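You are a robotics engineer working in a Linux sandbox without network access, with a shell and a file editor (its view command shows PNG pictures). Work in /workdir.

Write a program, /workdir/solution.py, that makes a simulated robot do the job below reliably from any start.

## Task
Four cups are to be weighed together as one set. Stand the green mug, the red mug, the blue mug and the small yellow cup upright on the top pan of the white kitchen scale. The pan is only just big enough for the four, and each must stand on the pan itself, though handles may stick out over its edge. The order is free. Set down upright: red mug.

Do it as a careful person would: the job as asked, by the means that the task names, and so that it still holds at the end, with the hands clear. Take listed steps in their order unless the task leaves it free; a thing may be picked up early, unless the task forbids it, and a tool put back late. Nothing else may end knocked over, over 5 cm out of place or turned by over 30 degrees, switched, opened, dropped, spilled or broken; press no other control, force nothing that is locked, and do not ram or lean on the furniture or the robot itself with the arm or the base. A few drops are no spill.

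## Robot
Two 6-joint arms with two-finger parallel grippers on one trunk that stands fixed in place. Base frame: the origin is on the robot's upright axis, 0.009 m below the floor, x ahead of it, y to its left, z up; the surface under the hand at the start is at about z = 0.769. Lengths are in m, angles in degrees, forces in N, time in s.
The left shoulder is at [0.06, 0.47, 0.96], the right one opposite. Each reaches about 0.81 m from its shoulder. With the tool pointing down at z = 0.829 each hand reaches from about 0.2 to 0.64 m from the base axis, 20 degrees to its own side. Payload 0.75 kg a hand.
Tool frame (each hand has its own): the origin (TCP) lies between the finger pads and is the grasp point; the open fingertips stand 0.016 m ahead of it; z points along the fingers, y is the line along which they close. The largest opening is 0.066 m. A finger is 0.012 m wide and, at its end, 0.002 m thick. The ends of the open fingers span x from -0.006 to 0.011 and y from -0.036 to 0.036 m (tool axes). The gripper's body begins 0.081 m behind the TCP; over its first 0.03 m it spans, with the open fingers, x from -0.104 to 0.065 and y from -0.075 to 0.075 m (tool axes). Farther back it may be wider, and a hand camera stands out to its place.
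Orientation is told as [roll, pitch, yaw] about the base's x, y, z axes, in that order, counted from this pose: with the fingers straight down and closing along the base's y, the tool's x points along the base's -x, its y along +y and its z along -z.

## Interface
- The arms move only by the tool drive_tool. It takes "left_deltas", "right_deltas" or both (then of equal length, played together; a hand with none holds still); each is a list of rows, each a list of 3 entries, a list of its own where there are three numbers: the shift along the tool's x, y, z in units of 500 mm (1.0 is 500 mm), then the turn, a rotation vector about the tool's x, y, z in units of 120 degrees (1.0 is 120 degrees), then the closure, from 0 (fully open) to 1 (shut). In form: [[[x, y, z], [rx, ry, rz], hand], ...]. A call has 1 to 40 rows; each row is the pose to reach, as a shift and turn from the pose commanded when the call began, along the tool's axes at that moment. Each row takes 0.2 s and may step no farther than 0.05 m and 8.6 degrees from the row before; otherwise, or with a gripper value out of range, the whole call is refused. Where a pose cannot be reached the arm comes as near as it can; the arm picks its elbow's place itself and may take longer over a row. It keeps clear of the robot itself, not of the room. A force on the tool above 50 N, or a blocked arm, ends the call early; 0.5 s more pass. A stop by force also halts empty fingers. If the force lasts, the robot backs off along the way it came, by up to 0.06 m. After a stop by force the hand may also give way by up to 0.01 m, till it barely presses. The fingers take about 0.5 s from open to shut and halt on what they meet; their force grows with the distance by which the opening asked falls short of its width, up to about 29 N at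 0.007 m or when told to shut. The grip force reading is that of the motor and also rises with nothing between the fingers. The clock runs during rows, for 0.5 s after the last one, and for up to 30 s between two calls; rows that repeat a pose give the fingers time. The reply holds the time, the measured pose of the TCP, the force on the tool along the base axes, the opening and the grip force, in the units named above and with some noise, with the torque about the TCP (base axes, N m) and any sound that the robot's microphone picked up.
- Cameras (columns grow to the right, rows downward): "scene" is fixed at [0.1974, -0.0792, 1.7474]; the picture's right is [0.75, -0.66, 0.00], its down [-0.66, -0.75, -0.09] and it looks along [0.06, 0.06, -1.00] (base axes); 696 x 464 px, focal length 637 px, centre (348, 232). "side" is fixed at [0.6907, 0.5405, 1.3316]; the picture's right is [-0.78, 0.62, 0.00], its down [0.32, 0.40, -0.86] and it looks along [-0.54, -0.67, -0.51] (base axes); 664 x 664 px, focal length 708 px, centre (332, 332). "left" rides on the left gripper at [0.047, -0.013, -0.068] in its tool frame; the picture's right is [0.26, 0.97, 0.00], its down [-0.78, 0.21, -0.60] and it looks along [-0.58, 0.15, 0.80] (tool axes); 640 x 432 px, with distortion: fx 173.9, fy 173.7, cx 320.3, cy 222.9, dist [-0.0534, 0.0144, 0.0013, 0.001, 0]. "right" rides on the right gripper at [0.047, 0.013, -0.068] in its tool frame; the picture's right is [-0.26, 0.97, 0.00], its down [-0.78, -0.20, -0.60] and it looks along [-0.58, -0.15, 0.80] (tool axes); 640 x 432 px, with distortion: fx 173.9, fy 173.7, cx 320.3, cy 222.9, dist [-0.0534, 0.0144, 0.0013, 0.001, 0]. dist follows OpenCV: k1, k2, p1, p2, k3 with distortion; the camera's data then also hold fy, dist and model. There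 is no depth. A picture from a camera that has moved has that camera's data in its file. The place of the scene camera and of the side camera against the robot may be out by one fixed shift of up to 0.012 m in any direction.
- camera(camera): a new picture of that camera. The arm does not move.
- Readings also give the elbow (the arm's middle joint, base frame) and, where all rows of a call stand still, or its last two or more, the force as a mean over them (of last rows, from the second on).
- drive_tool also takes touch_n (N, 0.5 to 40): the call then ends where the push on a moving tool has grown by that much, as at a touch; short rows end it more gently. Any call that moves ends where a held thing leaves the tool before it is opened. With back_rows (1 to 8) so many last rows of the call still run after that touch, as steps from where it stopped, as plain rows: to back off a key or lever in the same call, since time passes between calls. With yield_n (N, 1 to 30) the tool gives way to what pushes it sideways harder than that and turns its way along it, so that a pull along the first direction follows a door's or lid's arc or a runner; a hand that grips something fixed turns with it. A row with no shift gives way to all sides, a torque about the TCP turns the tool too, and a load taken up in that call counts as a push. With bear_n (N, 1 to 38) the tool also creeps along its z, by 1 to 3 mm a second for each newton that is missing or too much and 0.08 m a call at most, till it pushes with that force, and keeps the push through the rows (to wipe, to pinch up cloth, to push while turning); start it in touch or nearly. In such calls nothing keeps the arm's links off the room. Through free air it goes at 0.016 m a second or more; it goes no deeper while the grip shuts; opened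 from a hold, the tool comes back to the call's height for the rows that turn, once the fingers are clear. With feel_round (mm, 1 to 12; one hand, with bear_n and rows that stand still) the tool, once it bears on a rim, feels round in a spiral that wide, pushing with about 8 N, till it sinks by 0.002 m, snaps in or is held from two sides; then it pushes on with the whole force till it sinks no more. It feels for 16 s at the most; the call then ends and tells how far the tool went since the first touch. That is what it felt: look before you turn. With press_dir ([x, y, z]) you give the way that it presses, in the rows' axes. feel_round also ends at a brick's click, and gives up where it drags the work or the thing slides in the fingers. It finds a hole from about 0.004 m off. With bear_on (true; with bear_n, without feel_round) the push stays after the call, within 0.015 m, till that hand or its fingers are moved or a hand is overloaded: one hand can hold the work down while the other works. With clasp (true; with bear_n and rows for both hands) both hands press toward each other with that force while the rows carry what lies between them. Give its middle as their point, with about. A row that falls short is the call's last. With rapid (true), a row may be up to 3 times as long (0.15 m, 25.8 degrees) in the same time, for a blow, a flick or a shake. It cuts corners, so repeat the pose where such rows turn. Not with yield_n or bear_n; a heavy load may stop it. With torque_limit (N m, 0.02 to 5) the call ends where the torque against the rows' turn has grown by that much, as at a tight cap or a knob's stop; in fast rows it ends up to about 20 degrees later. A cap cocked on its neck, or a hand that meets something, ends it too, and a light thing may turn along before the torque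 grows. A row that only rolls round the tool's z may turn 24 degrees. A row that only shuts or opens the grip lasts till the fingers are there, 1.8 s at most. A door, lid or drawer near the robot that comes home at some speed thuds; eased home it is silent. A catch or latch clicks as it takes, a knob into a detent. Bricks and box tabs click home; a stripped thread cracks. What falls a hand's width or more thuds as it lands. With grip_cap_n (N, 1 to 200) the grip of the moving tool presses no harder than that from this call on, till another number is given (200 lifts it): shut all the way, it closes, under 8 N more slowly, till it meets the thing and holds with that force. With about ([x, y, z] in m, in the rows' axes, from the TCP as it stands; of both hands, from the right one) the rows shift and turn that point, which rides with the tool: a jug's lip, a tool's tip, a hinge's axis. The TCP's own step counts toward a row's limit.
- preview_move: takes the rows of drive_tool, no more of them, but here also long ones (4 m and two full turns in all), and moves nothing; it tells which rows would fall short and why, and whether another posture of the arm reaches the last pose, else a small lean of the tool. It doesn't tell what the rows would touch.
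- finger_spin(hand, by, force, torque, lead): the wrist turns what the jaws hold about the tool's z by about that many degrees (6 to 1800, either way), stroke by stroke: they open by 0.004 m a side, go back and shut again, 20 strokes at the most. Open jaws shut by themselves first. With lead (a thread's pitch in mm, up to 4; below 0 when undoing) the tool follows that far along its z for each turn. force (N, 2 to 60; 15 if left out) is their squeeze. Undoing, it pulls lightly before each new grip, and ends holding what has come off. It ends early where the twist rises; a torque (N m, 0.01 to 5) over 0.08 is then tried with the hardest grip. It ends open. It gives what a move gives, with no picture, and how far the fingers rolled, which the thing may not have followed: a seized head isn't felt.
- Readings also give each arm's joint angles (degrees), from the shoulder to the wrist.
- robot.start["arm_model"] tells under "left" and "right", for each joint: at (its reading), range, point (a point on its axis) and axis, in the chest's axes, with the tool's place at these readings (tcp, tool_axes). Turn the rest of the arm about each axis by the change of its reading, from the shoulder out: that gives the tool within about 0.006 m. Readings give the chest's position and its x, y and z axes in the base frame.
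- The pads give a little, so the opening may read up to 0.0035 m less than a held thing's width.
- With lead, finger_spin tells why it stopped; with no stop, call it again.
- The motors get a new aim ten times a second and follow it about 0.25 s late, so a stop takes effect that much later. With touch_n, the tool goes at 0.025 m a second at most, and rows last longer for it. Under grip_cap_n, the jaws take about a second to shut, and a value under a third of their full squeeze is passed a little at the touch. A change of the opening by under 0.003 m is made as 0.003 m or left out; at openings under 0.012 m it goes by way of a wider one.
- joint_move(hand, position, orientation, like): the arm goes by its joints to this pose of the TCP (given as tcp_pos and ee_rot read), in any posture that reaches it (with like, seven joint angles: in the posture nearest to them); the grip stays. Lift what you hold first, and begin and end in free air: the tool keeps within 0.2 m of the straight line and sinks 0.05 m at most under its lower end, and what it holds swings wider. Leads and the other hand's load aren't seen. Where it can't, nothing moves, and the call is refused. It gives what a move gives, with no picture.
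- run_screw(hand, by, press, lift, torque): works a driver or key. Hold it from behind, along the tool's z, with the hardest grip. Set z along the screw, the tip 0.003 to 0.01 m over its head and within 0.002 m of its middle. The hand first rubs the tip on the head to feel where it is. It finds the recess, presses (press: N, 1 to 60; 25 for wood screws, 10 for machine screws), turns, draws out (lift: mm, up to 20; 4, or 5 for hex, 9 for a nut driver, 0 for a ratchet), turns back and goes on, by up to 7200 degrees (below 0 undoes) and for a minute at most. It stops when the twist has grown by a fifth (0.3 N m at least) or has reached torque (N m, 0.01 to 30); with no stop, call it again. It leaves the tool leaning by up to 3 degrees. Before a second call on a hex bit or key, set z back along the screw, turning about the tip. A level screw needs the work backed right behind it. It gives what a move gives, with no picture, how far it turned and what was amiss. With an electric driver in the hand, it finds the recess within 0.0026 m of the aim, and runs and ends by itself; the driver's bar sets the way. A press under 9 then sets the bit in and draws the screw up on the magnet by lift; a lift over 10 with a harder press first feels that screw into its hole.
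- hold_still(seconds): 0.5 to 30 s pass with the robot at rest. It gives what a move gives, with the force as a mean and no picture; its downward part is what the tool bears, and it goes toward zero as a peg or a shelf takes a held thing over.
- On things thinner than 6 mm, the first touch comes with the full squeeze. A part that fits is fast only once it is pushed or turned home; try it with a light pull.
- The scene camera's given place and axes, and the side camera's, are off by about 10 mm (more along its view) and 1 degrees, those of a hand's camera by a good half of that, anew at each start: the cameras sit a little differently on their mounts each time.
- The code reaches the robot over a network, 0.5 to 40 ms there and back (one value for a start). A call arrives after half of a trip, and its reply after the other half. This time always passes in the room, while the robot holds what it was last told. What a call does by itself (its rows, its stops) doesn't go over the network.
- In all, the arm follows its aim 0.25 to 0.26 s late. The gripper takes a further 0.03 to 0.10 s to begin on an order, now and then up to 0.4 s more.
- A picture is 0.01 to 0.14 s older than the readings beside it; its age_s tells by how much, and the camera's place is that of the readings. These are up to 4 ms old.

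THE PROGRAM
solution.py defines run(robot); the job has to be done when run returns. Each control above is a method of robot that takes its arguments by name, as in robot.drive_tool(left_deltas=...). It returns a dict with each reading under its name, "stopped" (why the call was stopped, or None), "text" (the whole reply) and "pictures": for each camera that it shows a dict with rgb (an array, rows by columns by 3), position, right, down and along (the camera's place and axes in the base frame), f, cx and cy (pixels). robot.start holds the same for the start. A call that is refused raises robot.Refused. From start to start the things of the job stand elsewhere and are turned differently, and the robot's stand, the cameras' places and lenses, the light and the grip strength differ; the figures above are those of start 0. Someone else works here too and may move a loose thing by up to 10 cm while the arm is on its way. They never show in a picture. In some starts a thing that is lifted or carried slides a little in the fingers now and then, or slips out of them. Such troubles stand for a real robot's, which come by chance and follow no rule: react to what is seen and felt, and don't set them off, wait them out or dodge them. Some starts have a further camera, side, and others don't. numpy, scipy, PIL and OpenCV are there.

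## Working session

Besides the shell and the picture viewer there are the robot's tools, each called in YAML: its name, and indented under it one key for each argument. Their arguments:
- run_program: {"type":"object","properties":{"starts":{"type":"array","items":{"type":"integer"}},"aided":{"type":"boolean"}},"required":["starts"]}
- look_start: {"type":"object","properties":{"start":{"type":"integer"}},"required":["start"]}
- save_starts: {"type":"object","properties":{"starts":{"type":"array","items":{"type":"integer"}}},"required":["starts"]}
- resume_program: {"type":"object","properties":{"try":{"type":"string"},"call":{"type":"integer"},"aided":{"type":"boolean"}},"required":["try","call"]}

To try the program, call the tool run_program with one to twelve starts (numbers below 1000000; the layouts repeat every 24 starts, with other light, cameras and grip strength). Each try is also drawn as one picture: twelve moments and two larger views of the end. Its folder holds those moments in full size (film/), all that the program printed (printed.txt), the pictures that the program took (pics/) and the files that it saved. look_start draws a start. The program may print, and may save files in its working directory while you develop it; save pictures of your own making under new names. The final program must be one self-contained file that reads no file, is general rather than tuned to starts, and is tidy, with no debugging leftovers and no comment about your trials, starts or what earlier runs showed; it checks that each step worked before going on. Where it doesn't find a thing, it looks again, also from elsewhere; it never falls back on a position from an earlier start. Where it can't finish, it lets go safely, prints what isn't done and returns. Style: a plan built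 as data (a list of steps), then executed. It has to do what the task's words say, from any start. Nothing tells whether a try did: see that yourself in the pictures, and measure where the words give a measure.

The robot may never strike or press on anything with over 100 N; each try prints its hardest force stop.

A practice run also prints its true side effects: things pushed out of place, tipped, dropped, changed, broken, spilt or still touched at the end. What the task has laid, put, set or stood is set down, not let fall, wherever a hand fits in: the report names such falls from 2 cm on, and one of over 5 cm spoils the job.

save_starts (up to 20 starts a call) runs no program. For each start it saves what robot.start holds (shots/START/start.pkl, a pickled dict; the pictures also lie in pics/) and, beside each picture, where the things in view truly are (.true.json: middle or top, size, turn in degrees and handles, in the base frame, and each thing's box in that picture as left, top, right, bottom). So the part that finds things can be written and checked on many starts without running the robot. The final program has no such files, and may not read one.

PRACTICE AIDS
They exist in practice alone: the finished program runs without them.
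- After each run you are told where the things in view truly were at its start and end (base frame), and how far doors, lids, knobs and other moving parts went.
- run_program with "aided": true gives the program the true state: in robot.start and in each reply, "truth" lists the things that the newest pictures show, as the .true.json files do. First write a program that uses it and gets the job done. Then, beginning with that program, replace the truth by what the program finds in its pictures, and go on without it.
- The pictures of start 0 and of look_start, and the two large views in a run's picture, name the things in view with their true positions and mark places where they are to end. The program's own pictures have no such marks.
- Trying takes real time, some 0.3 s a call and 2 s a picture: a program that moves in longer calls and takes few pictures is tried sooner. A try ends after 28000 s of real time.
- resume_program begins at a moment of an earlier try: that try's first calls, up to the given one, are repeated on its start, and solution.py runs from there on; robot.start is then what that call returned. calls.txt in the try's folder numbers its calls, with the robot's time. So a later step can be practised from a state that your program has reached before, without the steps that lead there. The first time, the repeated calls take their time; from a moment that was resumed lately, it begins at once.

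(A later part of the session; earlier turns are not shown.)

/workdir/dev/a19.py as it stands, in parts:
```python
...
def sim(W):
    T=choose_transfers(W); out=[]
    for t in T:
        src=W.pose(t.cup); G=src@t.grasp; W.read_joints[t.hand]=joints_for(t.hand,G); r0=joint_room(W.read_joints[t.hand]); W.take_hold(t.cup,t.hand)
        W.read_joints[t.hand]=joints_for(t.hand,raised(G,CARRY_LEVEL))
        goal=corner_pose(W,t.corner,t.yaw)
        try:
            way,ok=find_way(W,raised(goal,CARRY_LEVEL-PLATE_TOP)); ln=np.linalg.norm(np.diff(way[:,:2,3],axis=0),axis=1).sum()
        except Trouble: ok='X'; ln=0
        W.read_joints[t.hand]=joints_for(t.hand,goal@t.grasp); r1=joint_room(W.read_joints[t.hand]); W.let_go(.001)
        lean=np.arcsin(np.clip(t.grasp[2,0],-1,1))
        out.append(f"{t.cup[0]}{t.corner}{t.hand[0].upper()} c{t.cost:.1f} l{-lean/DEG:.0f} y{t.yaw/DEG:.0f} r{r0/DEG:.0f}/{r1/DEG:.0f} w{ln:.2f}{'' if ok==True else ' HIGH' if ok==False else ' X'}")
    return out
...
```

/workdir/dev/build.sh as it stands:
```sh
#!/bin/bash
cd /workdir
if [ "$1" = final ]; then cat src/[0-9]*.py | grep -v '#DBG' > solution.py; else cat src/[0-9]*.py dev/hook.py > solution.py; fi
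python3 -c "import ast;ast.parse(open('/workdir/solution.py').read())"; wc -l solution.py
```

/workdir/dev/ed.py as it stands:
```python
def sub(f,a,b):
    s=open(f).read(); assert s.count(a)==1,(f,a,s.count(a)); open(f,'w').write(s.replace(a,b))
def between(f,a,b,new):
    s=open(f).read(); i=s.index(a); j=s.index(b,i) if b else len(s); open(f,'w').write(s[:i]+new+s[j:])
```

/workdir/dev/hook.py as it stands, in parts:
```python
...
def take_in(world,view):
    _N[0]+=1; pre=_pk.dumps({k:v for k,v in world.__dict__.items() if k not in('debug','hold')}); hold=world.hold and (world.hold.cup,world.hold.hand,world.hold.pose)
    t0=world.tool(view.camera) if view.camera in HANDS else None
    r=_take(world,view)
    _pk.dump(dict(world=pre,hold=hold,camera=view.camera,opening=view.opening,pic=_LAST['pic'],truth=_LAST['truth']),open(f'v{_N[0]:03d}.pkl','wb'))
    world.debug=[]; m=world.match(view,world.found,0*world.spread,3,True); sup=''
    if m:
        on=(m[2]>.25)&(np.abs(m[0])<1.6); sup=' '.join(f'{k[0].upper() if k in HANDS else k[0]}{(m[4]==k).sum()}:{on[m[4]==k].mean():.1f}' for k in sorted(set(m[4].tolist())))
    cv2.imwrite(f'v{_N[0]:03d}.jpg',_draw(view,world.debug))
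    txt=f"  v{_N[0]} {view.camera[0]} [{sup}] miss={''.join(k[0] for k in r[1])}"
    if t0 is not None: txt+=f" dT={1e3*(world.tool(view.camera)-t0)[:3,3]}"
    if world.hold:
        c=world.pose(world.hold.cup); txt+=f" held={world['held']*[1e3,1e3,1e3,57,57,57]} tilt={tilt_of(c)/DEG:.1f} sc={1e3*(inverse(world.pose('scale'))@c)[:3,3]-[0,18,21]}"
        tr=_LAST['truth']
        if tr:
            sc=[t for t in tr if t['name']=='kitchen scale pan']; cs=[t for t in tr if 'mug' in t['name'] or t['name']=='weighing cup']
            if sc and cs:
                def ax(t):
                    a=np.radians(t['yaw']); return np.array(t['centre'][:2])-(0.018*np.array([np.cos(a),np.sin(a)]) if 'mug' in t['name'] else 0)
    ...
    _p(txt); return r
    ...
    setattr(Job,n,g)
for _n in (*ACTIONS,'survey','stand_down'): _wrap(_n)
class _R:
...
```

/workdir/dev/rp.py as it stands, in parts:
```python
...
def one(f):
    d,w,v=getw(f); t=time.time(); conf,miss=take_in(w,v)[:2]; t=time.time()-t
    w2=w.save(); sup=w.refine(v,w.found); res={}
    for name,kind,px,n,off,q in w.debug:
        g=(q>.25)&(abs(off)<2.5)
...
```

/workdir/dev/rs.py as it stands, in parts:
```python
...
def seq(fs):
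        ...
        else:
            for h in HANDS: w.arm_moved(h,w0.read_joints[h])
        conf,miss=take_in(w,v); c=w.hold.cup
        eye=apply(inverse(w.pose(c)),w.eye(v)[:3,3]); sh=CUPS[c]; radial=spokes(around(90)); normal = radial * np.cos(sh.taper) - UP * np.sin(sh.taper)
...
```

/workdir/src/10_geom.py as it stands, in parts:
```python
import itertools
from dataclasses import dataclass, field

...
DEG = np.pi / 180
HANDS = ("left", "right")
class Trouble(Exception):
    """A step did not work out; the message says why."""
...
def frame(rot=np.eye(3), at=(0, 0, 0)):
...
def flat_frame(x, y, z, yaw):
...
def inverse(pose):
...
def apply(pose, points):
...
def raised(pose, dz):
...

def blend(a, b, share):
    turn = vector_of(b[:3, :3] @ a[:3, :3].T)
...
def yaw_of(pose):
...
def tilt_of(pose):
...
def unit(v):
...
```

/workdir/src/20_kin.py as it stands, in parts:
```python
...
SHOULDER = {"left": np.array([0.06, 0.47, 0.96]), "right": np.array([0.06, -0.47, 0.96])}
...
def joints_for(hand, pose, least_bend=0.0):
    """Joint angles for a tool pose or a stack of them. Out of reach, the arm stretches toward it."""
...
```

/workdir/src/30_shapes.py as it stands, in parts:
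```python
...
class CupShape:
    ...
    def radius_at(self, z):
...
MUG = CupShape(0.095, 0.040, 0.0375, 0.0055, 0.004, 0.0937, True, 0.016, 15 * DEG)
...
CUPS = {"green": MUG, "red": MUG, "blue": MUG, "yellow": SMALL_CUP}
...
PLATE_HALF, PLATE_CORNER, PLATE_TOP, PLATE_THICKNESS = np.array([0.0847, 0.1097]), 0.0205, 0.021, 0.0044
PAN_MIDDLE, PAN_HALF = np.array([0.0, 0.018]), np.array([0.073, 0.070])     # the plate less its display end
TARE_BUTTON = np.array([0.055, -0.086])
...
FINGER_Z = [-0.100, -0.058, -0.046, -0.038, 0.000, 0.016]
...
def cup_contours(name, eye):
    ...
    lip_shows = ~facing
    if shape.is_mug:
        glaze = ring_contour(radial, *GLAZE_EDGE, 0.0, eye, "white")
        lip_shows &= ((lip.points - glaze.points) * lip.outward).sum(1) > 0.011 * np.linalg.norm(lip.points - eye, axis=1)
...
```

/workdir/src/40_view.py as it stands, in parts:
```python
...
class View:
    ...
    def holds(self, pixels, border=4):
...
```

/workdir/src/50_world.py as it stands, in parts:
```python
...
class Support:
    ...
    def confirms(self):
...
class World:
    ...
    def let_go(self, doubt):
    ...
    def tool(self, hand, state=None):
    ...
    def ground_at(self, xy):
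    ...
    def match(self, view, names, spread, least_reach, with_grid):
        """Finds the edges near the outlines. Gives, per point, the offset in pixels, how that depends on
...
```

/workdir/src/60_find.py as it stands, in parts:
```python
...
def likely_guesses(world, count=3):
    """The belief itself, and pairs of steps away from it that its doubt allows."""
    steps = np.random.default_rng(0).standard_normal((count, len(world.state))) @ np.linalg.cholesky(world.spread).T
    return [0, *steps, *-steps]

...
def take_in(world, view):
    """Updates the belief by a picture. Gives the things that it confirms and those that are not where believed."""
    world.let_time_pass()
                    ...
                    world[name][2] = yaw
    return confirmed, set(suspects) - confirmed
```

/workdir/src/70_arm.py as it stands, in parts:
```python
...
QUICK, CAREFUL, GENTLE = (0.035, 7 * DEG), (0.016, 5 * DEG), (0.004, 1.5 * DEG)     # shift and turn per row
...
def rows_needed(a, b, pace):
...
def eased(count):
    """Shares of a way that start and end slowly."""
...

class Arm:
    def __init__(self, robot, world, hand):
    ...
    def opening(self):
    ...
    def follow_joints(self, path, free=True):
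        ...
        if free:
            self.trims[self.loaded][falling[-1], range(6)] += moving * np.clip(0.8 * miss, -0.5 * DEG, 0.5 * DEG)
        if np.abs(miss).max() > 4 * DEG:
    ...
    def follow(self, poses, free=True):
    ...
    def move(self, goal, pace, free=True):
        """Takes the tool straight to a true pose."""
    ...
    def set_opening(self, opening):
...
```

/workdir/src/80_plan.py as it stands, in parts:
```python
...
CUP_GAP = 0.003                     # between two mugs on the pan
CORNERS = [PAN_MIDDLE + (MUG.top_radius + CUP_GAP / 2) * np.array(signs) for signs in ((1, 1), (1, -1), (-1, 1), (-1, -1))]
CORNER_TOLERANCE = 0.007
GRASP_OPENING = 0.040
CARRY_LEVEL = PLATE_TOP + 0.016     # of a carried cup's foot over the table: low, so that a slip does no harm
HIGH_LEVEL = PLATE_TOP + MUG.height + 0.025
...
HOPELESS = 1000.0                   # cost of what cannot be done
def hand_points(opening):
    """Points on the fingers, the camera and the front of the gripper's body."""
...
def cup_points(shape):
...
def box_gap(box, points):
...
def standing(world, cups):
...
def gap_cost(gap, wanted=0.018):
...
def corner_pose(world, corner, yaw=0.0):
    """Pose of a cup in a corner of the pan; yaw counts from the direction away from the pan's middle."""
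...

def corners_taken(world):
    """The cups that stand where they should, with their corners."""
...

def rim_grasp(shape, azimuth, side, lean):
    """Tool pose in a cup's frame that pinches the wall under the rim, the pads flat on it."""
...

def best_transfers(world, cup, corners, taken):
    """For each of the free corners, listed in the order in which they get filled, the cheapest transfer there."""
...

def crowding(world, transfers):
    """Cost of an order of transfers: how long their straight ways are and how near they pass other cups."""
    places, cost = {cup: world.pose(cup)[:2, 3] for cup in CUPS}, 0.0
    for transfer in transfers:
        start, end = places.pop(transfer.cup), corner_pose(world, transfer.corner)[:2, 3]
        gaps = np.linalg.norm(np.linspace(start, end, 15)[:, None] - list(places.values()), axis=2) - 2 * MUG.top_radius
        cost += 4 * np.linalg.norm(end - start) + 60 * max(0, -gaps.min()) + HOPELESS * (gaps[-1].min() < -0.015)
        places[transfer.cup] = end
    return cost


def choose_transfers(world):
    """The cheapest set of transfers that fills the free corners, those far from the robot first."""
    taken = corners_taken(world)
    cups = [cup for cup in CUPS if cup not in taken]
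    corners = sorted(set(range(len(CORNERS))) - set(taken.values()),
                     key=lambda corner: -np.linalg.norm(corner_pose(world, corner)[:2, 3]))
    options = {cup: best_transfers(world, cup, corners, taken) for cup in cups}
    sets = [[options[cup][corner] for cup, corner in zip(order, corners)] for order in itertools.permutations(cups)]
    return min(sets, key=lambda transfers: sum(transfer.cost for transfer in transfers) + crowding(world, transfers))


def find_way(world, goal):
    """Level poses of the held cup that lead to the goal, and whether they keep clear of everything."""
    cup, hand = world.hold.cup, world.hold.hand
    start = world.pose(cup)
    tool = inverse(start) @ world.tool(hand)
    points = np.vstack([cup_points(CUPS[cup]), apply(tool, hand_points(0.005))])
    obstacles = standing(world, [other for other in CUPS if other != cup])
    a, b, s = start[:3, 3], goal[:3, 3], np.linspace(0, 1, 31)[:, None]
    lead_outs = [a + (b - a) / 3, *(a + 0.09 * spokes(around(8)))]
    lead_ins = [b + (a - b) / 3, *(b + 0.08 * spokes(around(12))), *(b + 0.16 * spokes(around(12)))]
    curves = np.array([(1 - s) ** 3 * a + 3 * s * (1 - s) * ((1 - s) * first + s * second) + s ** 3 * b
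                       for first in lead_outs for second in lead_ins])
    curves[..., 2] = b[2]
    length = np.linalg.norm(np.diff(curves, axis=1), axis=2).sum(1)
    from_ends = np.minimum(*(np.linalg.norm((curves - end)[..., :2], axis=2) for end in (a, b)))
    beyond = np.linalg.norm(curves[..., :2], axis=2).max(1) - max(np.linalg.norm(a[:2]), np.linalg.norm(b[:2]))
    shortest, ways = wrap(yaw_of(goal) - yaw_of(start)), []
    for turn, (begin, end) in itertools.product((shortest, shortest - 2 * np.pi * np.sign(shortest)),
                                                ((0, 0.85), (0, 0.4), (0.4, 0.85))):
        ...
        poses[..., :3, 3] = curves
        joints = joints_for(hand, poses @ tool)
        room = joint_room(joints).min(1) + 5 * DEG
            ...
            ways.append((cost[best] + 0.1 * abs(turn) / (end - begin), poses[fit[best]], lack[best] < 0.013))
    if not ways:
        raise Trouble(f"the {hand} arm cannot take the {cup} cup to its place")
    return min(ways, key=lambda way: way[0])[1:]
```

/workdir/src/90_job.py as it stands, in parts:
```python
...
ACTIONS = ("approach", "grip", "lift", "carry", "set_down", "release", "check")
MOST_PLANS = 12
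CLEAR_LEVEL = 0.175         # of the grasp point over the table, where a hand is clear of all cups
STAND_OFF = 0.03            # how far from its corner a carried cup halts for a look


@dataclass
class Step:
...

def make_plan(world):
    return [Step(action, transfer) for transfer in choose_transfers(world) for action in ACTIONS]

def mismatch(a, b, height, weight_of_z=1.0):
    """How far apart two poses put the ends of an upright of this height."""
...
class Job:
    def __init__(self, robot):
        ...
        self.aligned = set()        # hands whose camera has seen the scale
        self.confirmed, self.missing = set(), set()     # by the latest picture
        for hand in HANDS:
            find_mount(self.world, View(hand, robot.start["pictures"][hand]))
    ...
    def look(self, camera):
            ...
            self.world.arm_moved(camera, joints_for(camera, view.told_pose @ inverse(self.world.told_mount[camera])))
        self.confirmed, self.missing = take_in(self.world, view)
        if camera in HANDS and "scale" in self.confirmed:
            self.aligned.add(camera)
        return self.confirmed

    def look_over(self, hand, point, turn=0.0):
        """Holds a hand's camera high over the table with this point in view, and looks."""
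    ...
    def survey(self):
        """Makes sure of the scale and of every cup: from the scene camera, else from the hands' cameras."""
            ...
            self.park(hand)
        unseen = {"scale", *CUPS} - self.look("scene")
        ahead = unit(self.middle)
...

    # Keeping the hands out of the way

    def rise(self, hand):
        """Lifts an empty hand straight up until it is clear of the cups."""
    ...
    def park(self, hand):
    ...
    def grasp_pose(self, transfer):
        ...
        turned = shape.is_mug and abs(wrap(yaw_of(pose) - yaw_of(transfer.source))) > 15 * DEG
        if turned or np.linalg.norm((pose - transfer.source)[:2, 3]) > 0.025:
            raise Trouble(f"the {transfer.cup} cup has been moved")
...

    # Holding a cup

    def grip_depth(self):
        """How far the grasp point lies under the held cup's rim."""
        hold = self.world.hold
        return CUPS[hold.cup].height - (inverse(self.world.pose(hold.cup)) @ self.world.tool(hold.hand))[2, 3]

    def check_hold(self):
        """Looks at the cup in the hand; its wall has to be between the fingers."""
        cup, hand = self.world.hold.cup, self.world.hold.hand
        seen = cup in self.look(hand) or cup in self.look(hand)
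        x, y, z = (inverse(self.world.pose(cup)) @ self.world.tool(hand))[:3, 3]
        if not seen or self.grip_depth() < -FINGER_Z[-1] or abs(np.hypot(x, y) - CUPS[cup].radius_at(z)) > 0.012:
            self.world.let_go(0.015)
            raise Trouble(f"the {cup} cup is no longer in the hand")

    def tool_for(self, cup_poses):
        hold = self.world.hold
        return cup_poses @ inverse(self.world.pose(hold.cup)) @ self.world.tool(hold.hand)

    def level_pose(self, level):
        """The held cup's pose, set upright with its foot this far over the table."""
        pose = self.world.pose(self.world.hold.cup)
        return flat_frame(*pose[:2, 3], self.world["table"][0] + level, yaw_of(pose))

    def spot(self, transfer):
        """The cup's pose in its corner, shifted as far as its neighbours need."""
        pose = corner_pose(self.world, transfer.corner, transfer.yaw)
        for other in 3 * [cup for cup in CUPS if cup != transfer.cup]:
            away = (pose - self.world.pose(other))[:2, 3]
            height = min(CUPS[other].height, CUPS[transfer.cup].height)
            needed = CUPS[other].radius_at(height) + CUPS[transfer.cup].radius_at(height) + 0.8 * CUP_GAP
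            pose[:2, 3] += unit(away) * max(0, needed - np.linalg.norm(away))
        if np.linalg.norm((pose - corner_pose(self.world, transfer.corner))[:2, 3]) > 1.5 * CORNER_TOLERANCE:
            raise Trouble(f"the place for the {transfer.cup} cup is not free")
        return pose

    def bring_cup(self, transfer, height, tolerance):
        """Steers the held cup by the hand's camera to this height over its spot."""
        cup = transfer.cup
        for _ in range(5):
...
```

```bash
cd /workdir && export OMP_NUM_THREADS=1 && cat > dev/tr.py <<'E'
import glob,re,numpy as np,sys
np.set_printoptions(precision=2,suppress=True,linewidth=200)
RUNS=[]
for f in sorted(sum((glob.glob(p+'/trace.txt') for p in sys.argv[1].split(',')),[])):
    L=open(f).read().split('\n'); M=[]; step=cup=None
    for i,l in enumerate(L):
        if l and not l.startswith(' '):
            step=l.split()[0]; cup=(l.split()+[None])[1] if step in('lift','carry','set_down') else cup
            if step=='release' and M: M[-1]['free']=False
        m=re.match(r'  mv (.) n(\d+) dq=\[(.*?)\] miss=\[(.*?)\] \[(.*?)\] op=(\S+)',l)
        if m:
            op=float(m[6]); dq=np.array(m[3].split(),float)
            M.append(dict(hand=m[1],n=int(m[2]),dq=dq,miss=np.array(m[4].split(','),float),mm=np.array(m[5].split(),float),loaded=op<.01 and cup!='yellow',held=op<.01,step=step,free=step not in('release','stand_down')))
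    T={}
    for m in M:
        t=T.setdefault((m['hand'],m['loaded']),np.zeros((2,6))); m['way']=w=np.signbit(m['dq']).astype(int)
        m['raw']=m['miss']+t[w,range(6)]
        if m['free']: t[w,range(6)]+=np.clip(float(sys.argv[2])*m['miss'],-.5,.5)
    RUNS.append(M)
if __name__=='__main__':
  for st in ('approach','grip','lift','carry','set_down','release'):
    X=[m for M in RUNS for m in M if m['step']==st and (m['free'] or st=='release')]
    print(st,len(X),'mm mean',np.mean([m['mm'] for m in X],0),'sd',np.std([m['mm'] for m in X],0),'max',np.abs([m['mm'] for m in X]).max(0))
  for g in (0,.15,.3,.5,.8):
    E=[]
    for M in RUNS:
        T={}
        for m in M:
            t=T.setdefault((m['hand'],m['loaded']),np.zeros((2,6))); w=m['way']; e=m['raw']-t[w,range(6)]
            if m['free']:
                t[w,range(6)]+=np.clip(g*e,-.5,.5)
                if m['step'] in('carry','set_down','grip','lift'): E.append(e)
    print(g,np.sqrt(np.mean(np.square(E),0)))
  for ld in (False,True):
   for j in range(6):
    for w in (0,1):
        s=f'loaded {ld} j{j} way{w}: '
        for lo,hi in ((0,.3),(.3,1),(1,3),(3,10),(10,200)):
            X=[m['raw'][j] for M in RUNS for m in M if m['free'] and m['loaded']==ld and m['way'][j]==w and lo<=abs(m['dq'][j])<hi and m['step']!='survey']
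            s+=f'{len(X):4d} {np.mean(X):5.2f}±{np.std(X):.2f} ' if X else ' '*16
        print(s)
E
python3 dev/tr.py 'runs/009*,runs/010*' .8
```

```text
approach 206 mm mean [ 0.02 -0.02  0.11] sd [1.02 1.19 1.47] max [5.1 4.9 4.7]
grip 101 mm mean [-0.04  0.12 -0.1 ] sd [0.92 0.92 0.84] max [3.5 2.4 2.5]
lift 76 mm mean [-0.48  0.04 -1.26] sd [1.06 1.27 1.73] max [4.1 3.8 5. ]
carry 188 mm mean [-0.19 -0.    0.15] sd [0.82 0.93 1.18] max [3.3 2.5 4.2]
set_down 147 mm mean [ 0.07  0.06 -0.16] sd [1.06 1.24 2.57] max [3.6 3.9 8.5]
release 73 mm mean [-0.32 -0.06 -0.47] sd [0.84 1.16 2.32] max [2.8 3.5 7.9]
0 [0.11 0.23 0.37 0.27 0.29 0.27]
0.15 [0.11 0.2  0.35 0.24 0.28 0.26]
0.3 [0.11 0.2  0.35 0.23 0.28 0.26]
0.5 [0.11 0.2  0.37 0.23 0.3  0.27]
0.8 [0.12 0.22 0.39 0.24 0.32 0.29]
loaded False j0 way0:   85  0.05±0.10   32 -0.02±0.12   16 -0.05±0.13   13  0.00±0.12   59 -0.01±0.10 
loaded False j0 way1:   93 -0.03±0.12   34 -0.00±0.17    9 -0.02±0.09   12  0.05±0.10   53 -0.01±0.15 
loaded False j1 way0:   21  0.10±0.16   23  0.06±0.14   21  0.06±0.18  169  0.03±0.15   91  0.03±0.17 
loaded False j1 way1:   17  0.09±0.14   13  0.14±0.17    1  0.07±0.00   22  0.10±0.15   28  0.12±0.14 
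loaded False j2 way0:   14  0.04±0.22   35 -0.08±0.32   34 -0.12±0.22  130 -0.14±0.22   50 -0.18±0.20 
loaded False j2 way1:   16 -0.19±0.25   16 -0.08±0.27   15  0.12±0.22   22  0.11±0.27   74 -0.01±0.36 
loaded False j3 way0:   38  0.10±0.26   36  0.03±0.27   48  0.09±0.28   45 -0.01±0.24   31 -0.08±0.14 
loaded False j3 way1:   42 -0.12±0.27   46  0.02±0.22   50 -0.01±0.26   36  0.01±0.29   34  0.10±0.20 
loaded False j4 way0:   18  0.22±0.21    9 -0.01±0.20    8  0.20±0.27   57  0.02±0.26   19 -0.10±0.24 
loaded False j4 way1:   16 -0.07±0.20   16 -0.03±0.27   13  0.15±0.26  117  0.06±0.23  133  0.05±0.23 
loaded False j5 way0:   34  0.18±0.23   32  0.04±0.27   40  0.13±0.30   54  0.04±0.34   47  0.00±0.26 
loaded False j5 way1:   31 -0.07±0.17   25 -0.09±0.23   39 -0.09±0.28   54 -0.05±0.33   50 -0.04±0.23 
loaded True j0 way0:   57  0.05±0.10   26  0.01±0.09   28 -0.00±0.12   31  0.04±0.12   11 -0.01±0.15 
loaded True j0 way1:   66  0.02±0.10   25  0.01±0.12   31  0.00±0.11   28 -0.00±0.11    9  0.05±0.08 
loaded True j1 way0:   25 -0.14±0.17   44 -0.21±0.20   16 -0.20±0.23   63 -0.21±0.18   66 -0.19±0.22 
loaded True j1 way1:   27  0.07±0.21   11  0.06±0.28   10 -0.03±0.20   50  0.13±0.18                 
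loaded True j2 way0:   17  0.42±0.27   36  0.16±0.32   22  0.05±0.33    3 -0.02±0.53    3 -0.21±0.25 
loaded True j2 way1:   11 -0.12±0.43   21 -0.03±0.56   33  0.04±0.25   49  0.21±0.30  117  0.22±0.37 
loaded True j3 way0:   49  0.03±0.16   33  0.09±0.27   29  0.15±0.24   38  0.09±0.19    3  0.02±0.21 
loaded True j3 way1:   53 -0.13±0.25   30 -0.10±0.29   38 -0.18±0.21   32 -0.15±0.23    7 -0.10±0.12 
loaded True j4 way0:    7  0.21±0.15   18  0.07±0.43   18  0.16±0.28  121  0.01±0.29   52 -0.02±0.28 
loaded True j4 way1:   18  0.11±0.26   29 -0.08±0.32   41  0.07±0.29    5  0.14±0.11    3  0.33±0.10 
loaded True j5 way0:   36  0.04±0.24   33 -0.02±0.18   24  0.08±0.15   31 -0.08±0.33   37 -0.12±0.25 
loaded True j5 way1:   32 -0.06±0.20   26 -0.02±0.18   21 -0.07±0.25   31  0.07±0.24   41  0.01±0.27 
```

```bash
cd /workdir && export OMP_NUM_THREADS=1 && cp -r src /workdir/dev/src_run010 && cat > /tmp/e.py <<'E'
import sys; sys.path.insert(0,'dev')
from ed import *
P='src/80_plan.py'; J='src/90_job.py'
sub('src/10_geom.py','from dataclasses import dataclass, field','from dataclasses import dataclass, replace')
sub('src/30_shapes.py','PAN_MIDDLE, PAN_HALF = np.array([0.0, 0.018]), np.array([0.073, 0.070])     # the plate less its display end',
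    'PAN_MIDDLE = np.array([0.0, 0.018])     # the pan is the plate less its display end')
sub('src/70_arm.py','np.clip(0.8 * miss, -0.5 * DEG, 0.5 * DEG)','np.clip(0.25 * miss, -0.3 * DEG, 0.3 * DEG)')
sub('src/60_find.py','''    steps = np.random.default_rng(0).standard_normal((count, len(world.state))) @ np.linalg.cholesky(world.spread).T
''','''    variances, axes = np.linalg.eigh(world.spread)
    steps = np.random.default_rng(0).standard_normal((count, len(variances))) @ (axes * np.sqrt(np.abs(variances))) @ axes.T
''')
sub('src/60_find.py','"""Updates the belief by a picture. Gives the things that it confirms and those that are not where believed."""',
    '"""Updates the belief by a picture, searching for what is not where believed. Gives the things that it confirms."""')
sub('src/60_find.py','''    return confirmed, set(suspects) - confirmed
''','''    world.missing = set(suspects) - confirmed  #DBG
    return confirmed
''')
sub(P,'CORNER_TOLERANCE = 0.007\n','EDGE_TOLERANCE = 0.006              # so much nearer to the pan\'s edge a mug still stands wholly on it\n')
between(P,'def corners_taken','def rim_grasp','''def spacing(cup, other):
    """Distance between the axes of two cups that just touch."""
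    height = min(CUPS[cup].height, CUPS[other].height)
    return CUPS[cup].radius_at(height) + CUPS[other].radius_at(height)


def in_corner(world, pose, corner):
    own = (inverse(world.pose("scale")) @ pose)[:2, 3]
    outward = (own - CORNERS[corner]) * np.sign(CORNERS[corner] - PAN_MIDDLE)
    return -0.015 < outward.min() and outward.max() < EDGE_TOLERANCE


def corners_taken(world):
    """The cups that stand on the pan and leave room for those still to come, with their corners."""
    on_pan = {cup: corner for cup in CUPS for corner in range(len(CORNERS))
              if {"scale", cup} <= world.found and not world.holds(cup) and in_corner(world, world.pose(cup), corner)}
    to_come = [(cup, corner_pose(world, corner)) for cup in CUPS for corner in range(len(CORNERS))
               if on_pan and cup not in on_pan and corner not in on_pan.values()]
    return {cup: corner for cup, corner in on_pan.items()
            if all(level_distance(pose, world.pose(cup)) > spacing(cup, other) - 0.001 for other, pose in to_come)}


''')
sub(P,'''def best_transfers(world, cup, corners, taken):''','''def repeat_cost(tools, failed):
    """Cost of each of these tool poses for being like a grasp that has gone wrong more than once."""
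    alike = sum(np.linalg.norm((tools - transfer.source @ transfer.grasp)[:, :3, :3], axis=(1, 2)) < 1 for transfer in failed)
    return 4 * np.maximum(alike - 1, 0)


def best_transfers(world, cup, corners, taken, failed):''')
sub(P,'''    if shape.is_mug:
        pick_cost += gap_cost(box_gap''','''    pick_cost += repeat_cost(source @ grasps, [transfer for transfer in failed if transfer.cup == cup])
    if shape.is_mug:
        pick_cost += gap_cost(box_gap''')
s=open(P).read(); i=s.index('def crowding'); j=s.index('def find_way'); fw=s[j:]; s=s[:i]+fw.rstrip('\n')+'''


def crowding(world, transfers):
    """Cost of an order of transfers: how long their straight ways are and how near they pass other cups."""
    places, cost = {cup: world.pose(cup)[:2, 3] for cup in CUPS}, 0.0
    for transfer in transfers:
        start, end = places.pop(transfer.cup), corner_pose(world, transfer.corner)[:2, 3]
        gaps = np.linalg.norm(np.linspace(start, end, 15)[:, None] - list(places.values()), axis=2)
        gaps -= [spacing(transfer.cup, other) for other in places]
        cost += 4 * np.linalg.norm(end - start) + 60 * max(0, -gaps.min()) + HOPELESS * (gaps[-1].min() < -0.003)
        places[transfer.cup] = end
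    return cost


def go_low(world, transfers):
    """Whether each cup in turn can be carried to its corner without being lifted over another."""
    cups = dict(zip(CUPS, standing(world, CUPS)))
    for transfer in transfers:
        load, goal = cups.pop(transfer.cup), corner_pose(world, transfer.corner, transfer.yaw)
        if not find_way(load, transfer.hand, transfer.grasp, raised(goal, CARRY_LEVEL - PLATE_TOP), cups.values())[1]:
            return False
        cups[transfer.cup] = replace(load, pose=goal)
    return True


def choose_transfers(world, failed):
    """The best set of transfers that fills the free corners, those far from the robot first."""
    taken = corners_taken(world)
    cups = [cup for cup in CUPS if cup not in taken]
    corners = sorted(set(range(len(CORNERS))) - set(taken.values()),
                     key=lambda corner: -np.linalg.norm(corner_pose(world, corner)[:2, 3]))
    options = {cup: best_transfers(world, cup, corners, taken, failed) for cup in cups}
    sets = [[options[cup][corner] for cup, corner in zip(order, corners)] for order in itertools.permutations(cups)]
    costs = [sum(transfer.cost for transfer in transfers) + crowding(world, transfers) for transfers in sets]
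    good = [sets[k] for k in np.argsort(costs)[:4] if costs[k] < min(costs) + 6]
    return next((transfers for transfers in good if go_low(world, transfers)), good[0])


'''
open(P,'w').write(s)
between(P,'def find_way','    a, b, s = start','''def find_way(load, hand, grasp, goal, obstacles):
    """Level poses that lead a gripped cup to the goal (None if the arm has no way), and whether they keep clear."""
    start, points = load.pose, np.vstack([cup_points(load.shape), apply(grasp, hand_points(0.005))])
''')
sub(P,'joints_for(hand, poses @ tool)','joints_for(hand, poses @ grasp)')
sub(P,'yaw_of(start)), []\n','yaw_of(start)), [(np.inf, None, False)]\n')
sub(P,'''    if not ways:
        raise Trouble(f"the {hand} arm cannot take the {cup} cup to its place")
''','')
sub('src/10_geom.py','''def blend(a, b, share):''','''def level_distance(a, b):
    return np.linalg.norm((a - b)[:2, 3])


def blend(a, b, share):''')

sub(J,'''def make_plan(world):
    return [Step(action, transfer) for transfer in choose_transfers(world) for action in ACTIONS]''',
'''def make_plan(world, failed):
    """The steps that bring the cups which are not yet on the pan there."""
    return [Step(action, transfer) for transfer in choose_transfers(world, failed) for action in ACTIONS]''')
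sub(J,'''halts for a look
''','''halts for a look
EMPTY_OPENING = 0.0012      # shut fingers read less than this with nothing between them
''')
sub(J,'''        self.confirmed, self.missing = set(), set()     # by the latest picture
''','''        self.unseen = set()         # things that the latest survey did not find
        self.failed = []            # transfers that were broken off
''')
sub(J,'''        self.confirmed, self.missing = take_in(self.world, view)
        if camera in HANDS and "scale" in self.confirmed:
            self.aligned.add(camera)
        return self.confirmed
''','''        confirmed = take_in(self.world, view)
        if camera in HANDS and "scale" in confirmed:
            self.aligned.add(camera)
        return confirmed
''')
between(J,'        unseen = {"scale", *CUPS} - self.look("scene")','    # Keeping the hands','''        self.unseen = {"scale", *CUPS} - self.look("scene")
        ahead = unit(self.middle)
        sweep = [self.middle + along * ahead + across * ahead[::-1] * (-1, 1)
                 for along, across in ((-0.12, 0), (-0.15, 0.2), (-0.15, -0.2), (0.05, 0.25), (0.05, -0.25), (0.1, 0))]
        last_seen = [self.world[name][:2].copy() for name in sorted(self.unseen & self.world.found)]
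        for point, turn in [*itertools.product(last_seen, (0, 70 * DEG)), *itertools.product(sweep, (0,))]:
            if self.unseen:
                hand = min(HANDS, key=lambda hand: np.linalg.norm(point - SHOULDER[hand][:2]))
                self.unseen -= self.look_over(hand, point, turn)
        for hand in HANDS:
            self.park(hand)
        if self.unseen:
            raise Trouble("cannot see: " + ", ".join(sorted(self.unseen)))

''')
sub(J,'np.linalg.norm((pose - transfer.source)[:2, 3]) > 0.025','level_distance(pose, transfer.source) > 0.025')
between(J,'    # Holding a cup',None,'''    # Holding a cup

    @property
    def held_pose(self):
        return self.world.pose(self.world.hold.cup)

    @property
    def grasp(self):
        """The tool's pose in the held cup's frame."""
        return inverse(self.held_pose) @ self.world.tool(self.world.hold.hand)

    @property
    def carrier(self):
        return self.arms[self.world.hold.hand]

    def check_hold(self):
        """Makes sure that the cup's wall is still between the fingers: by sight, else by their opening.
        Tells whether the cup was seen."""
        cup, hand = self.world.hold.cup, self.world.hold.hand
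        seen = cup in self.look(hand) or cup in self.look(hand)
        x, y, z = self.grasp[:3, 3]
        in_place = z < CUPS[cup].height + FINGER_Z[-1] and abs(np.hypot(x, y) - CUPS[cup].radius_at(z)) < 0.012
        if not (seen and in_place) and self.carrier.opening < EMPTY_OPENING:
            self.world.let_go(0.015)
            raise Trouble(f"the {cup} cup is no longer in the hand")
        return seen and in_place

    def move_cup(self, pose, pace):
        self.carrier.move(pose @ self.grasp, pace)
        return self.check_hold()

    def at_level(self, pose, level):
        """A cup's pose, set upright with its foot this far over the table."""
        return flat_frame(*pose[:2, 3], self.world["table"][0] + level, yaw_of(pose))

    def clear_of_others(self, pose):
        """A place for the held cup, shifted as far as the other cups need."""
        cup, pose = self.world.hold.cup, pose.copy()
        for other in 3 * [other for other in CUPS if other != cup]:
            away = (pose - self.world.pose(other))[:2, 3]
            pose[:2, 3] += unit(away) * max(0, spacing(cup, other) + 0.8 * CUP_GAP - np.linalg.norm(away))
        return pose

    def spot(self, transfer):
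        pose = self.clear_of_others(corner_pose(self.world, transfer.corner, transfer.yaw))
        if not in_corner(self.world, pose, transfer.corner):
            raise Trouble(f"the place for the {transfer.cup} cup is not free")
        return pose

    def bring_cup(self, transfer, height, tolerance):
        """Steers the held cup by the hand's camera to this height over its spot."""
        for _ in range(5):
            if not self.move_cup(raised(self.spot(transfer), height), GENTLE):
                raise Trouble(f"the {transfer.cup} cup cannot be made out in the hand")
            off = mismatch(self.held_pose, raised(self.spot(transfer), height), CUPS[transfer.cup].height, 0.5)
            if off < tolerance:
                return
        if off > EDGE_TOLERANCE:
            raise Trouble(f"the {transfer.cup} cup does not settle over its place")

    def lift(self, transfer):
        shape = CUPS[transfer.cup]
        self.move_cup(self.at_level(self.held_pose, CARRY_LEVEL), CAREFUL)
        if shape.height - self.grasp[2, 3] < shape.grip_depth - 0.008:
            raise Trouble(f"the {transfer.cup} cup has slid in the fingers")

    def next_leg(self, way):
        """The part of a way up to the next halt for a look: before the scale's edge, or before the end."""
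        gone = np.cumsum(np.linalg.norm(np.diff(way[:, :3, 3], axis=0, prepend=way[:1, :3, 3]), axis=1))
        off_plate = box_gap(np.array([-PLATE_HALF, PLATE_HALF]), (inverse(self.world.pose("scale")) @ way)[:, :2, 3])
        near_plate = off_plate < MUG.top_radius + 0.012
        halts = gone > gone[-1] - STAND_OFF
        if (gone[~near_plate] > STAND_OFF).any() and not near_plate[0]:
            halts |= near_plate
        return way[:np.argmax(halts)]

    def way_to(self, goal):
        """The level and the way for the held cup; low, unless other cups bar the way."""
        hold = self.world.hold
        load, *obstacles = standing(self.world, sorted(CUPS, key=lambda cup: cup != hold.cup))
        for level in (CARRY_LEVEL, HIGH_LEVEL):
            way, clear = find_way(load, hold.hand, self.grasp, self.at_level(goal, level), obstacles)
            if clear:
                break
        if way is None:
            raise Trouble(f"the {hold.hand} arm cannot take the {hold.cup} cup to its place")
        return level, way

    def travel(self, goal):
        """Carries the held cup till it is nearly over the pose that goal() gives. Tells the level that it went at."""
        for _ in range(4):
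            level, way = self.way_to(goal())
            if abs(self.held_pose[2, 3] - way[0, 2, 3]) > 0.008:
                self.move_cup(way[0], CAREFUL)
            leg = self.next_leg(way)
            if len(leg) > 1:
                self.carrier.follow(paced(leg @ self.grasp, CAREFUL))
                self.check_hold()
            if level_distance(self.held_pose, goal()) < 1.8 * STAND_OFF:
                return level
        raise Trouble(f"the {self.world.hold.cup} cup does not get to its place")

    def carry(self, transfer):
        self.look("scene")
        level = self.travel(lambda: self.spot(transfer))
        for height in np.arange(level - PLATE_TOP, 0.012, -0.03):
            self.bring_cup(transfer, height, 0.004)

    def foot_gap(self):
        """Height of the held cup's lowest point over what is under it."""
        pose = self.held_pose
        ground = self.world["table"][0] + self.world.ground_at(pose[:2, 3])
        return pose[2, 3] - CUPS[self.world.hold.cup].base_radius * np.sin(tilt_of(pose)) - ground

    def touch_down(self):
        """Lowers the held cup until its foot bears."""
        for _ in range(4):
            before = self.foot_gap()
            self.carrier.move(raised(self.carrier.pose, -max(before, 0) - 0.002), GENTLE, free=False)
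            self.check_hold()
            if self.foot_gap() < 0.0015 or before - 0.001 < self.foot_gap() < 0.004:
                return
        if self.foot_gap() > 0.012:
            raise Trouble(f"the {self.world.hold.cup} cup does not come down")

    def set_down(self, transfer):
        self.bring_cup(transfer, 0.008, 0.0018)
        self.touch_down()

    def release(self, transfer):
        self.carrier.set_opening(GRASP_OPENING)
        self.world.let_go(0.002)
        self.look(transfer.hand)
        self.rise(transfer.hand)
        self.look(transfer.hand)

    def check(self, transfer):
        self.survey()
        if corners_taken(self.world).get(transfer.cup) != transfer.corner:
            raise Trouble(f"the {transfer.cup} cup does not stand in its corner")

    # The plan as a whole

    def execute(self, plan):
        for step in plan:
            try:
                getattr(self, step.action)(step.transfer)
            except (Trouble, self.robot.Refused):
                self.failed.append(step.transfer)
                raise

    def put_back(self):
        """Sets a cup that is still held after trouble down where it came from."""
        if self.world.hold:
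            self.check_hold()
            goal = self.clear_of_others(self.failed[-1].source)
            if level_distance(self.held_pose, goal) > 0.02:
                self.move_cup(self.at_level(goal, self.travel(lambda: goal)), GENTLE)
            self.move_cup(raised(goal, 0.008), GENTLE)
            self.put_down_here()

    def put_down_here(self):
        if self.world.hold:
            self.touch_down()
            self.release(self.failed[-1])

    def clear_hands(self):
        for hand, arm in self.arms.items():
            if arm.closure > 0.5:
                arm.set_opening(GRASP_OPENING)
            self.rise(hand)
            self.park(hand)

    def give_up(self):
        """Lets go as safely as it still can, and tells what is not done."""
        for measure in (self.put_back, self.put_down_here, self.clear_hands):
            try:
                measure()
            except (Trouble, self.robot.Refused) as trouble:
                print("While letting go:", trouble)
        undone = set(CUPS) - (set(corners_taken(self.world)) - self.unseen)
        print("Not done. Not seen standing on the pan:", ", ".join(sorted(undone or CUPS)))


def run(robot):
    job = Job(robot)
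    for _ in range(MOST_PLANS):
        try:
            job.put_back()
            job.clear_hands()
            job.survey()
            job.execute(make_plan(job.world, job.failed))
            if len(corners_taken(job.world)) == len(CUPS):
                print("All four cups stand on the pan.")
                return
        except (Trouble, robot.Refused) as trouble:
            print("Planning anew:", trouble)
    job.give_up()
''')
sub('src/70_arm.py','''class Arm:''','''def paced(poses, pace):
    """Poses along a way through these, one for each row at this pace."""
    rows = np.cumsum([0] + [rows_needed(a, b, pace) for a, b in zip(poses, poses[1:])])
    marks = np.interp(rows[-1] * eased(2 + int(1.3 * rows[-1])), rows, range(len(rows)))
    return [blend(poses[int(mark)], poses[int(np.ceil(mark))], mark % 1) for mark in marks]


class Arm:''')
H='dev/hook.py'
sub(H,"for k in r[1])","for k in world.missing)")
sub(H,"'survey','stand_down')","'survey','put_back','clear_hands','give_up')")
sub('dev/rp.py','conf,miss=take_in(w,v)[:2];','conf=take_in(w,v); miss=w.missing;')
sub('dev/rs.py','conf,miss=take_in(w,v);','conf=take_in(w,v);')
sub('dev/a19.py','choose_transfers(W)','choose_transfers(W,[])')
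sub('dev/a19.py','''        try:
            way,ok=find_way(W,raised(goal,CARRY_LEVEL-PLATE_TOP)); ln=np.linalg.norm(np.diff(way[:,:2,3],axis=0),axis=1).sum()
        except Trouble: ok='X'; ln=0''','''        way,ok=find_way(standing(W,[t.cup])[0],t.hand,t.grasp,raised(goal,CARRY_LEVEL-PLATE_TOP),standing(W,[c for c in CUPS if c!=t.cup]))
        if way is None: ok='X'; ln=0
        else: ln=np.linalg.norm(np.diff(way[:,:2,3],axis=0),axis=1).sum()''')
E
python3 /tmp/e.py && dev/build.sh && (python3 dev/a19.py 0 12 > /tmp/o1 & python3 dev/a19.py 12 24 >/tmp/o2; wait; cat /tmp/o1 /tmp/o2)
```

```text
1712 solution.py
0 r1R c0.1 l15 y0 r16/18 w0.29 | y0L c0.0 l25 y315 r14/16 w0.24 | b3R c0.1 l15 y0 r25/18 w0.12 | g2L c0.2 l15 y-15 r20/20 w0.20 15
1 g0R c0.0 l15 y0 r25/18 w0.26 | r1R c0.0 l15 y0 r24/19 w0.29 | y2R c0.0 l25 y255 r35/29 w0.13 | b3R c0.0 l15 y0 r33/21 w0.12 14
2 r1R c0.0 l15 y0 r18/14 w0.28 | y0L c1.5 l5 y330 r22/22 w0.20 | b3R c0.1 l15 y0 r25/18 w0.14 | g2L c0.0 l15 y0 r31/16 w0.19 14
3 r1R c0.0 l15 y0 r17/17 w0.29 | g0L c0.3 l15 y0 r26/23 w0.25 | b3R c0.1 l15 y0 r23/19 w0.12 | y2L c1.5 l5 y240 r25/31 w0.12 9
4 r1R c0.2 l15 y0 r26/18 w0.33 | g0L c0.8 l15 y-15 r14/18 w0.28 | b3R c0.0 l15 y0 r25/22 w0.12 | y2R c1.0 l15 y165 r24/17 w0.12 9
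5 r1R c0.0 l15 y0 r16/23 w0.27 | g0R c0.0 l15 y0 r18/34 w0.25 | b3R c0.2 l15 y0 r12/21 w0.12 | y2L c1.5 l5 y255 r26/17 w0.12 10
6 r1R c0.0 l15 y0 r21/17 w0.29 | g0R c0.0 l15 y0 r14/18 w0.25 | b3R c0.0 l15 y0 r41/14 w0.12 | y2L c0.0 l25 y240 r21/16 w0.14 9
7 y0L c0.0 l25 y315 r15/22 w0.20 | r1L c0.0 l15 y0 r20/15 w0.29 | g2L c0.3 l15 y0 r21/15 w0.24 | b3L c0.1 l15 y0 r26/26 w0.12 9
8 g0L c0.1 l15 y0 r18/20 w0.26 | r1R c0.4 l15 y-15 r15/14 w0.29 | y2R c0.0 l25 y210 r16/17 w0.16 | b3R c0.1 l15 y0 r30/27 w0.12 9
9 r1R c0.0 l15 y0 r25/19 w0.30 | g0R c0.0 l15 y0 r26/18 w0.25 | b3R c0.0 l15 y0 r31/22 w0.13 | y2R c0.0 l25 y195 r30/18 w0.12 9
10 b1L c1.2 l35 y-15 r25/12 w0.20 | g0L c0.2 l15 y15 r16/16 w0.25 | r3R c0.1 l15 y0 r24/17 w0.21 | y2L c0.0 l25 y240 r21/27 w0.14 8
11 r1R c1.5 l35 y0 r16/14 w0.28 | g0L c0.1 l15 y0 r16/15 w0.25 | b3R c0.9 l15 y-15 r21/17 w0.13 | y2L c0.0 l25 y225 r29/28 w0.12 10
12 g0L c0.1 l15 y0 r16/19 w0.28 | r1R c0.1 l15 y-15 r16/17 w0.29 | y2R c0.1 l15 y210 r17/15 w0.12 | b3R c0.1 l15 y0 r27/31 w0.12 13
13 y0L c0.0 l25 y330 r22/16 w0.18 | r1R c0.6 l25 y0 r30/13 w0.29 | g2L c0.2 l15 y-15 r17/19 w0.20 | b3R c0.1 l15 y0 r31/25 w0.12 14
14 r1R c0.0 l15 y0 r15/22 w0.29 | g0L c0.2 l15 y15 r15/15 w0.25 | b3R c0.0 l15 y0 r24/26 w0.12 | y2R c0.8 l15 y165 r24/21 w0.11 14
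15 g0L c0.1 l15 y0 r15/16 w0.26 | r1R c1.4 l35 y15 r26/13 w0.29 | y2L c0.0 l25 y255 r22/17 w0.12 | b3R c0.1 l15 y0 r32/18 w0.12 9
16 b1R c0.2 l15 y-15 r22/15 w0.20 | g0L c0.3 l15 y15 r20/25 w0.25 | r3R c0.5 l15 y-15 r21/18 w0.32 | y2L c1.5 l5 y225 r21/32 w0.12 9
17 r1R c0.0 l15 y0 r20/17 w0.29 | g0R c0.1 l15 y0 r13/16 w0.25 | b3R c0.1 l15 y0 r21/27 w0.12 | y2L c0.0 l25 y240 r26/20 w0.13 9
18 g0L c0.9 l15 y-15 r19/19 w0.24 | r1R c0.1 l15 y0 r15/14 w0.29 | y2R c0.5 l15 y210 r25/18 w0.11 | b3R c0.1 l15 y0 r26/32 w0.12 9
19 r1R c0.0 l15 y0 r31/20 w0.29 | g0R c0.0 l15 y0 r32/17 w0.26 | b3R c0.0 l15 y0 r34/18 w0.12 | y2R c0.0 l25 y240 r28/29 w0.13 9
20 g0L c0.0 l15 y0 r21/19 w0.27 | r1R c0.2 l15 y0 r15/14 w0.29 | y2L c0.1 l25 y270 r32/22 w0.15 | b3R c0.1 l15 y0 r28/27 w0.12 9
21 r1L c0.0 l15 y0 r16/16 w0.28 | g0L c0.0 l15 y0 r27/15 w0.25 | b3L c0.7 l15 y-15 r22/32 w0.15 | y2L c0.1 l25 y165 r19/20 w0.12 9
22 y0R c0.0 l25 y330 r18/18 w0.20 | r1R c0.0 l15 y0 r28/16 w0.29 | g2R c0.0 l15 y0 r15/33 w0.19 | b3R c0.0 l15 y0 r32/24 w0.14 9
23 g0L c0.1 l15 y15 r15/14 w0.25 | r1R c0.1 l15 y-15 r14/13 w0.27 | y2L c1.5 l5 y225 r16/28 w0.11 | b3R c0.1 l15 y0 r28/27 w0.12 9
```

```bash
cd /workdir && cat > /tmp/e.py <<'E'
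import sys; sys.path.insert(0,'dev')
from ed import *
J='src/90_job.py'
sub(J,'''        self.move_cup(self.at_level(self.held_pose, CARRY_LEVEL), CAREFUL)
        if shape''','''        if not self.move_cup(self.at_level(self.held_pose, CARRY_LEVEL), CAREFUL):
            raise Trouble(f"the {transfer.cup} cup cannot be made out in the hand")
        if shape''')
E
python3 /tmp/e.py && dev/build.sh; df -h . | tail -1; du -sh runs
```

```text
1713 solution.py
/dev/vda        252G  3.6G   78G   5% /
1.9G	runs
```

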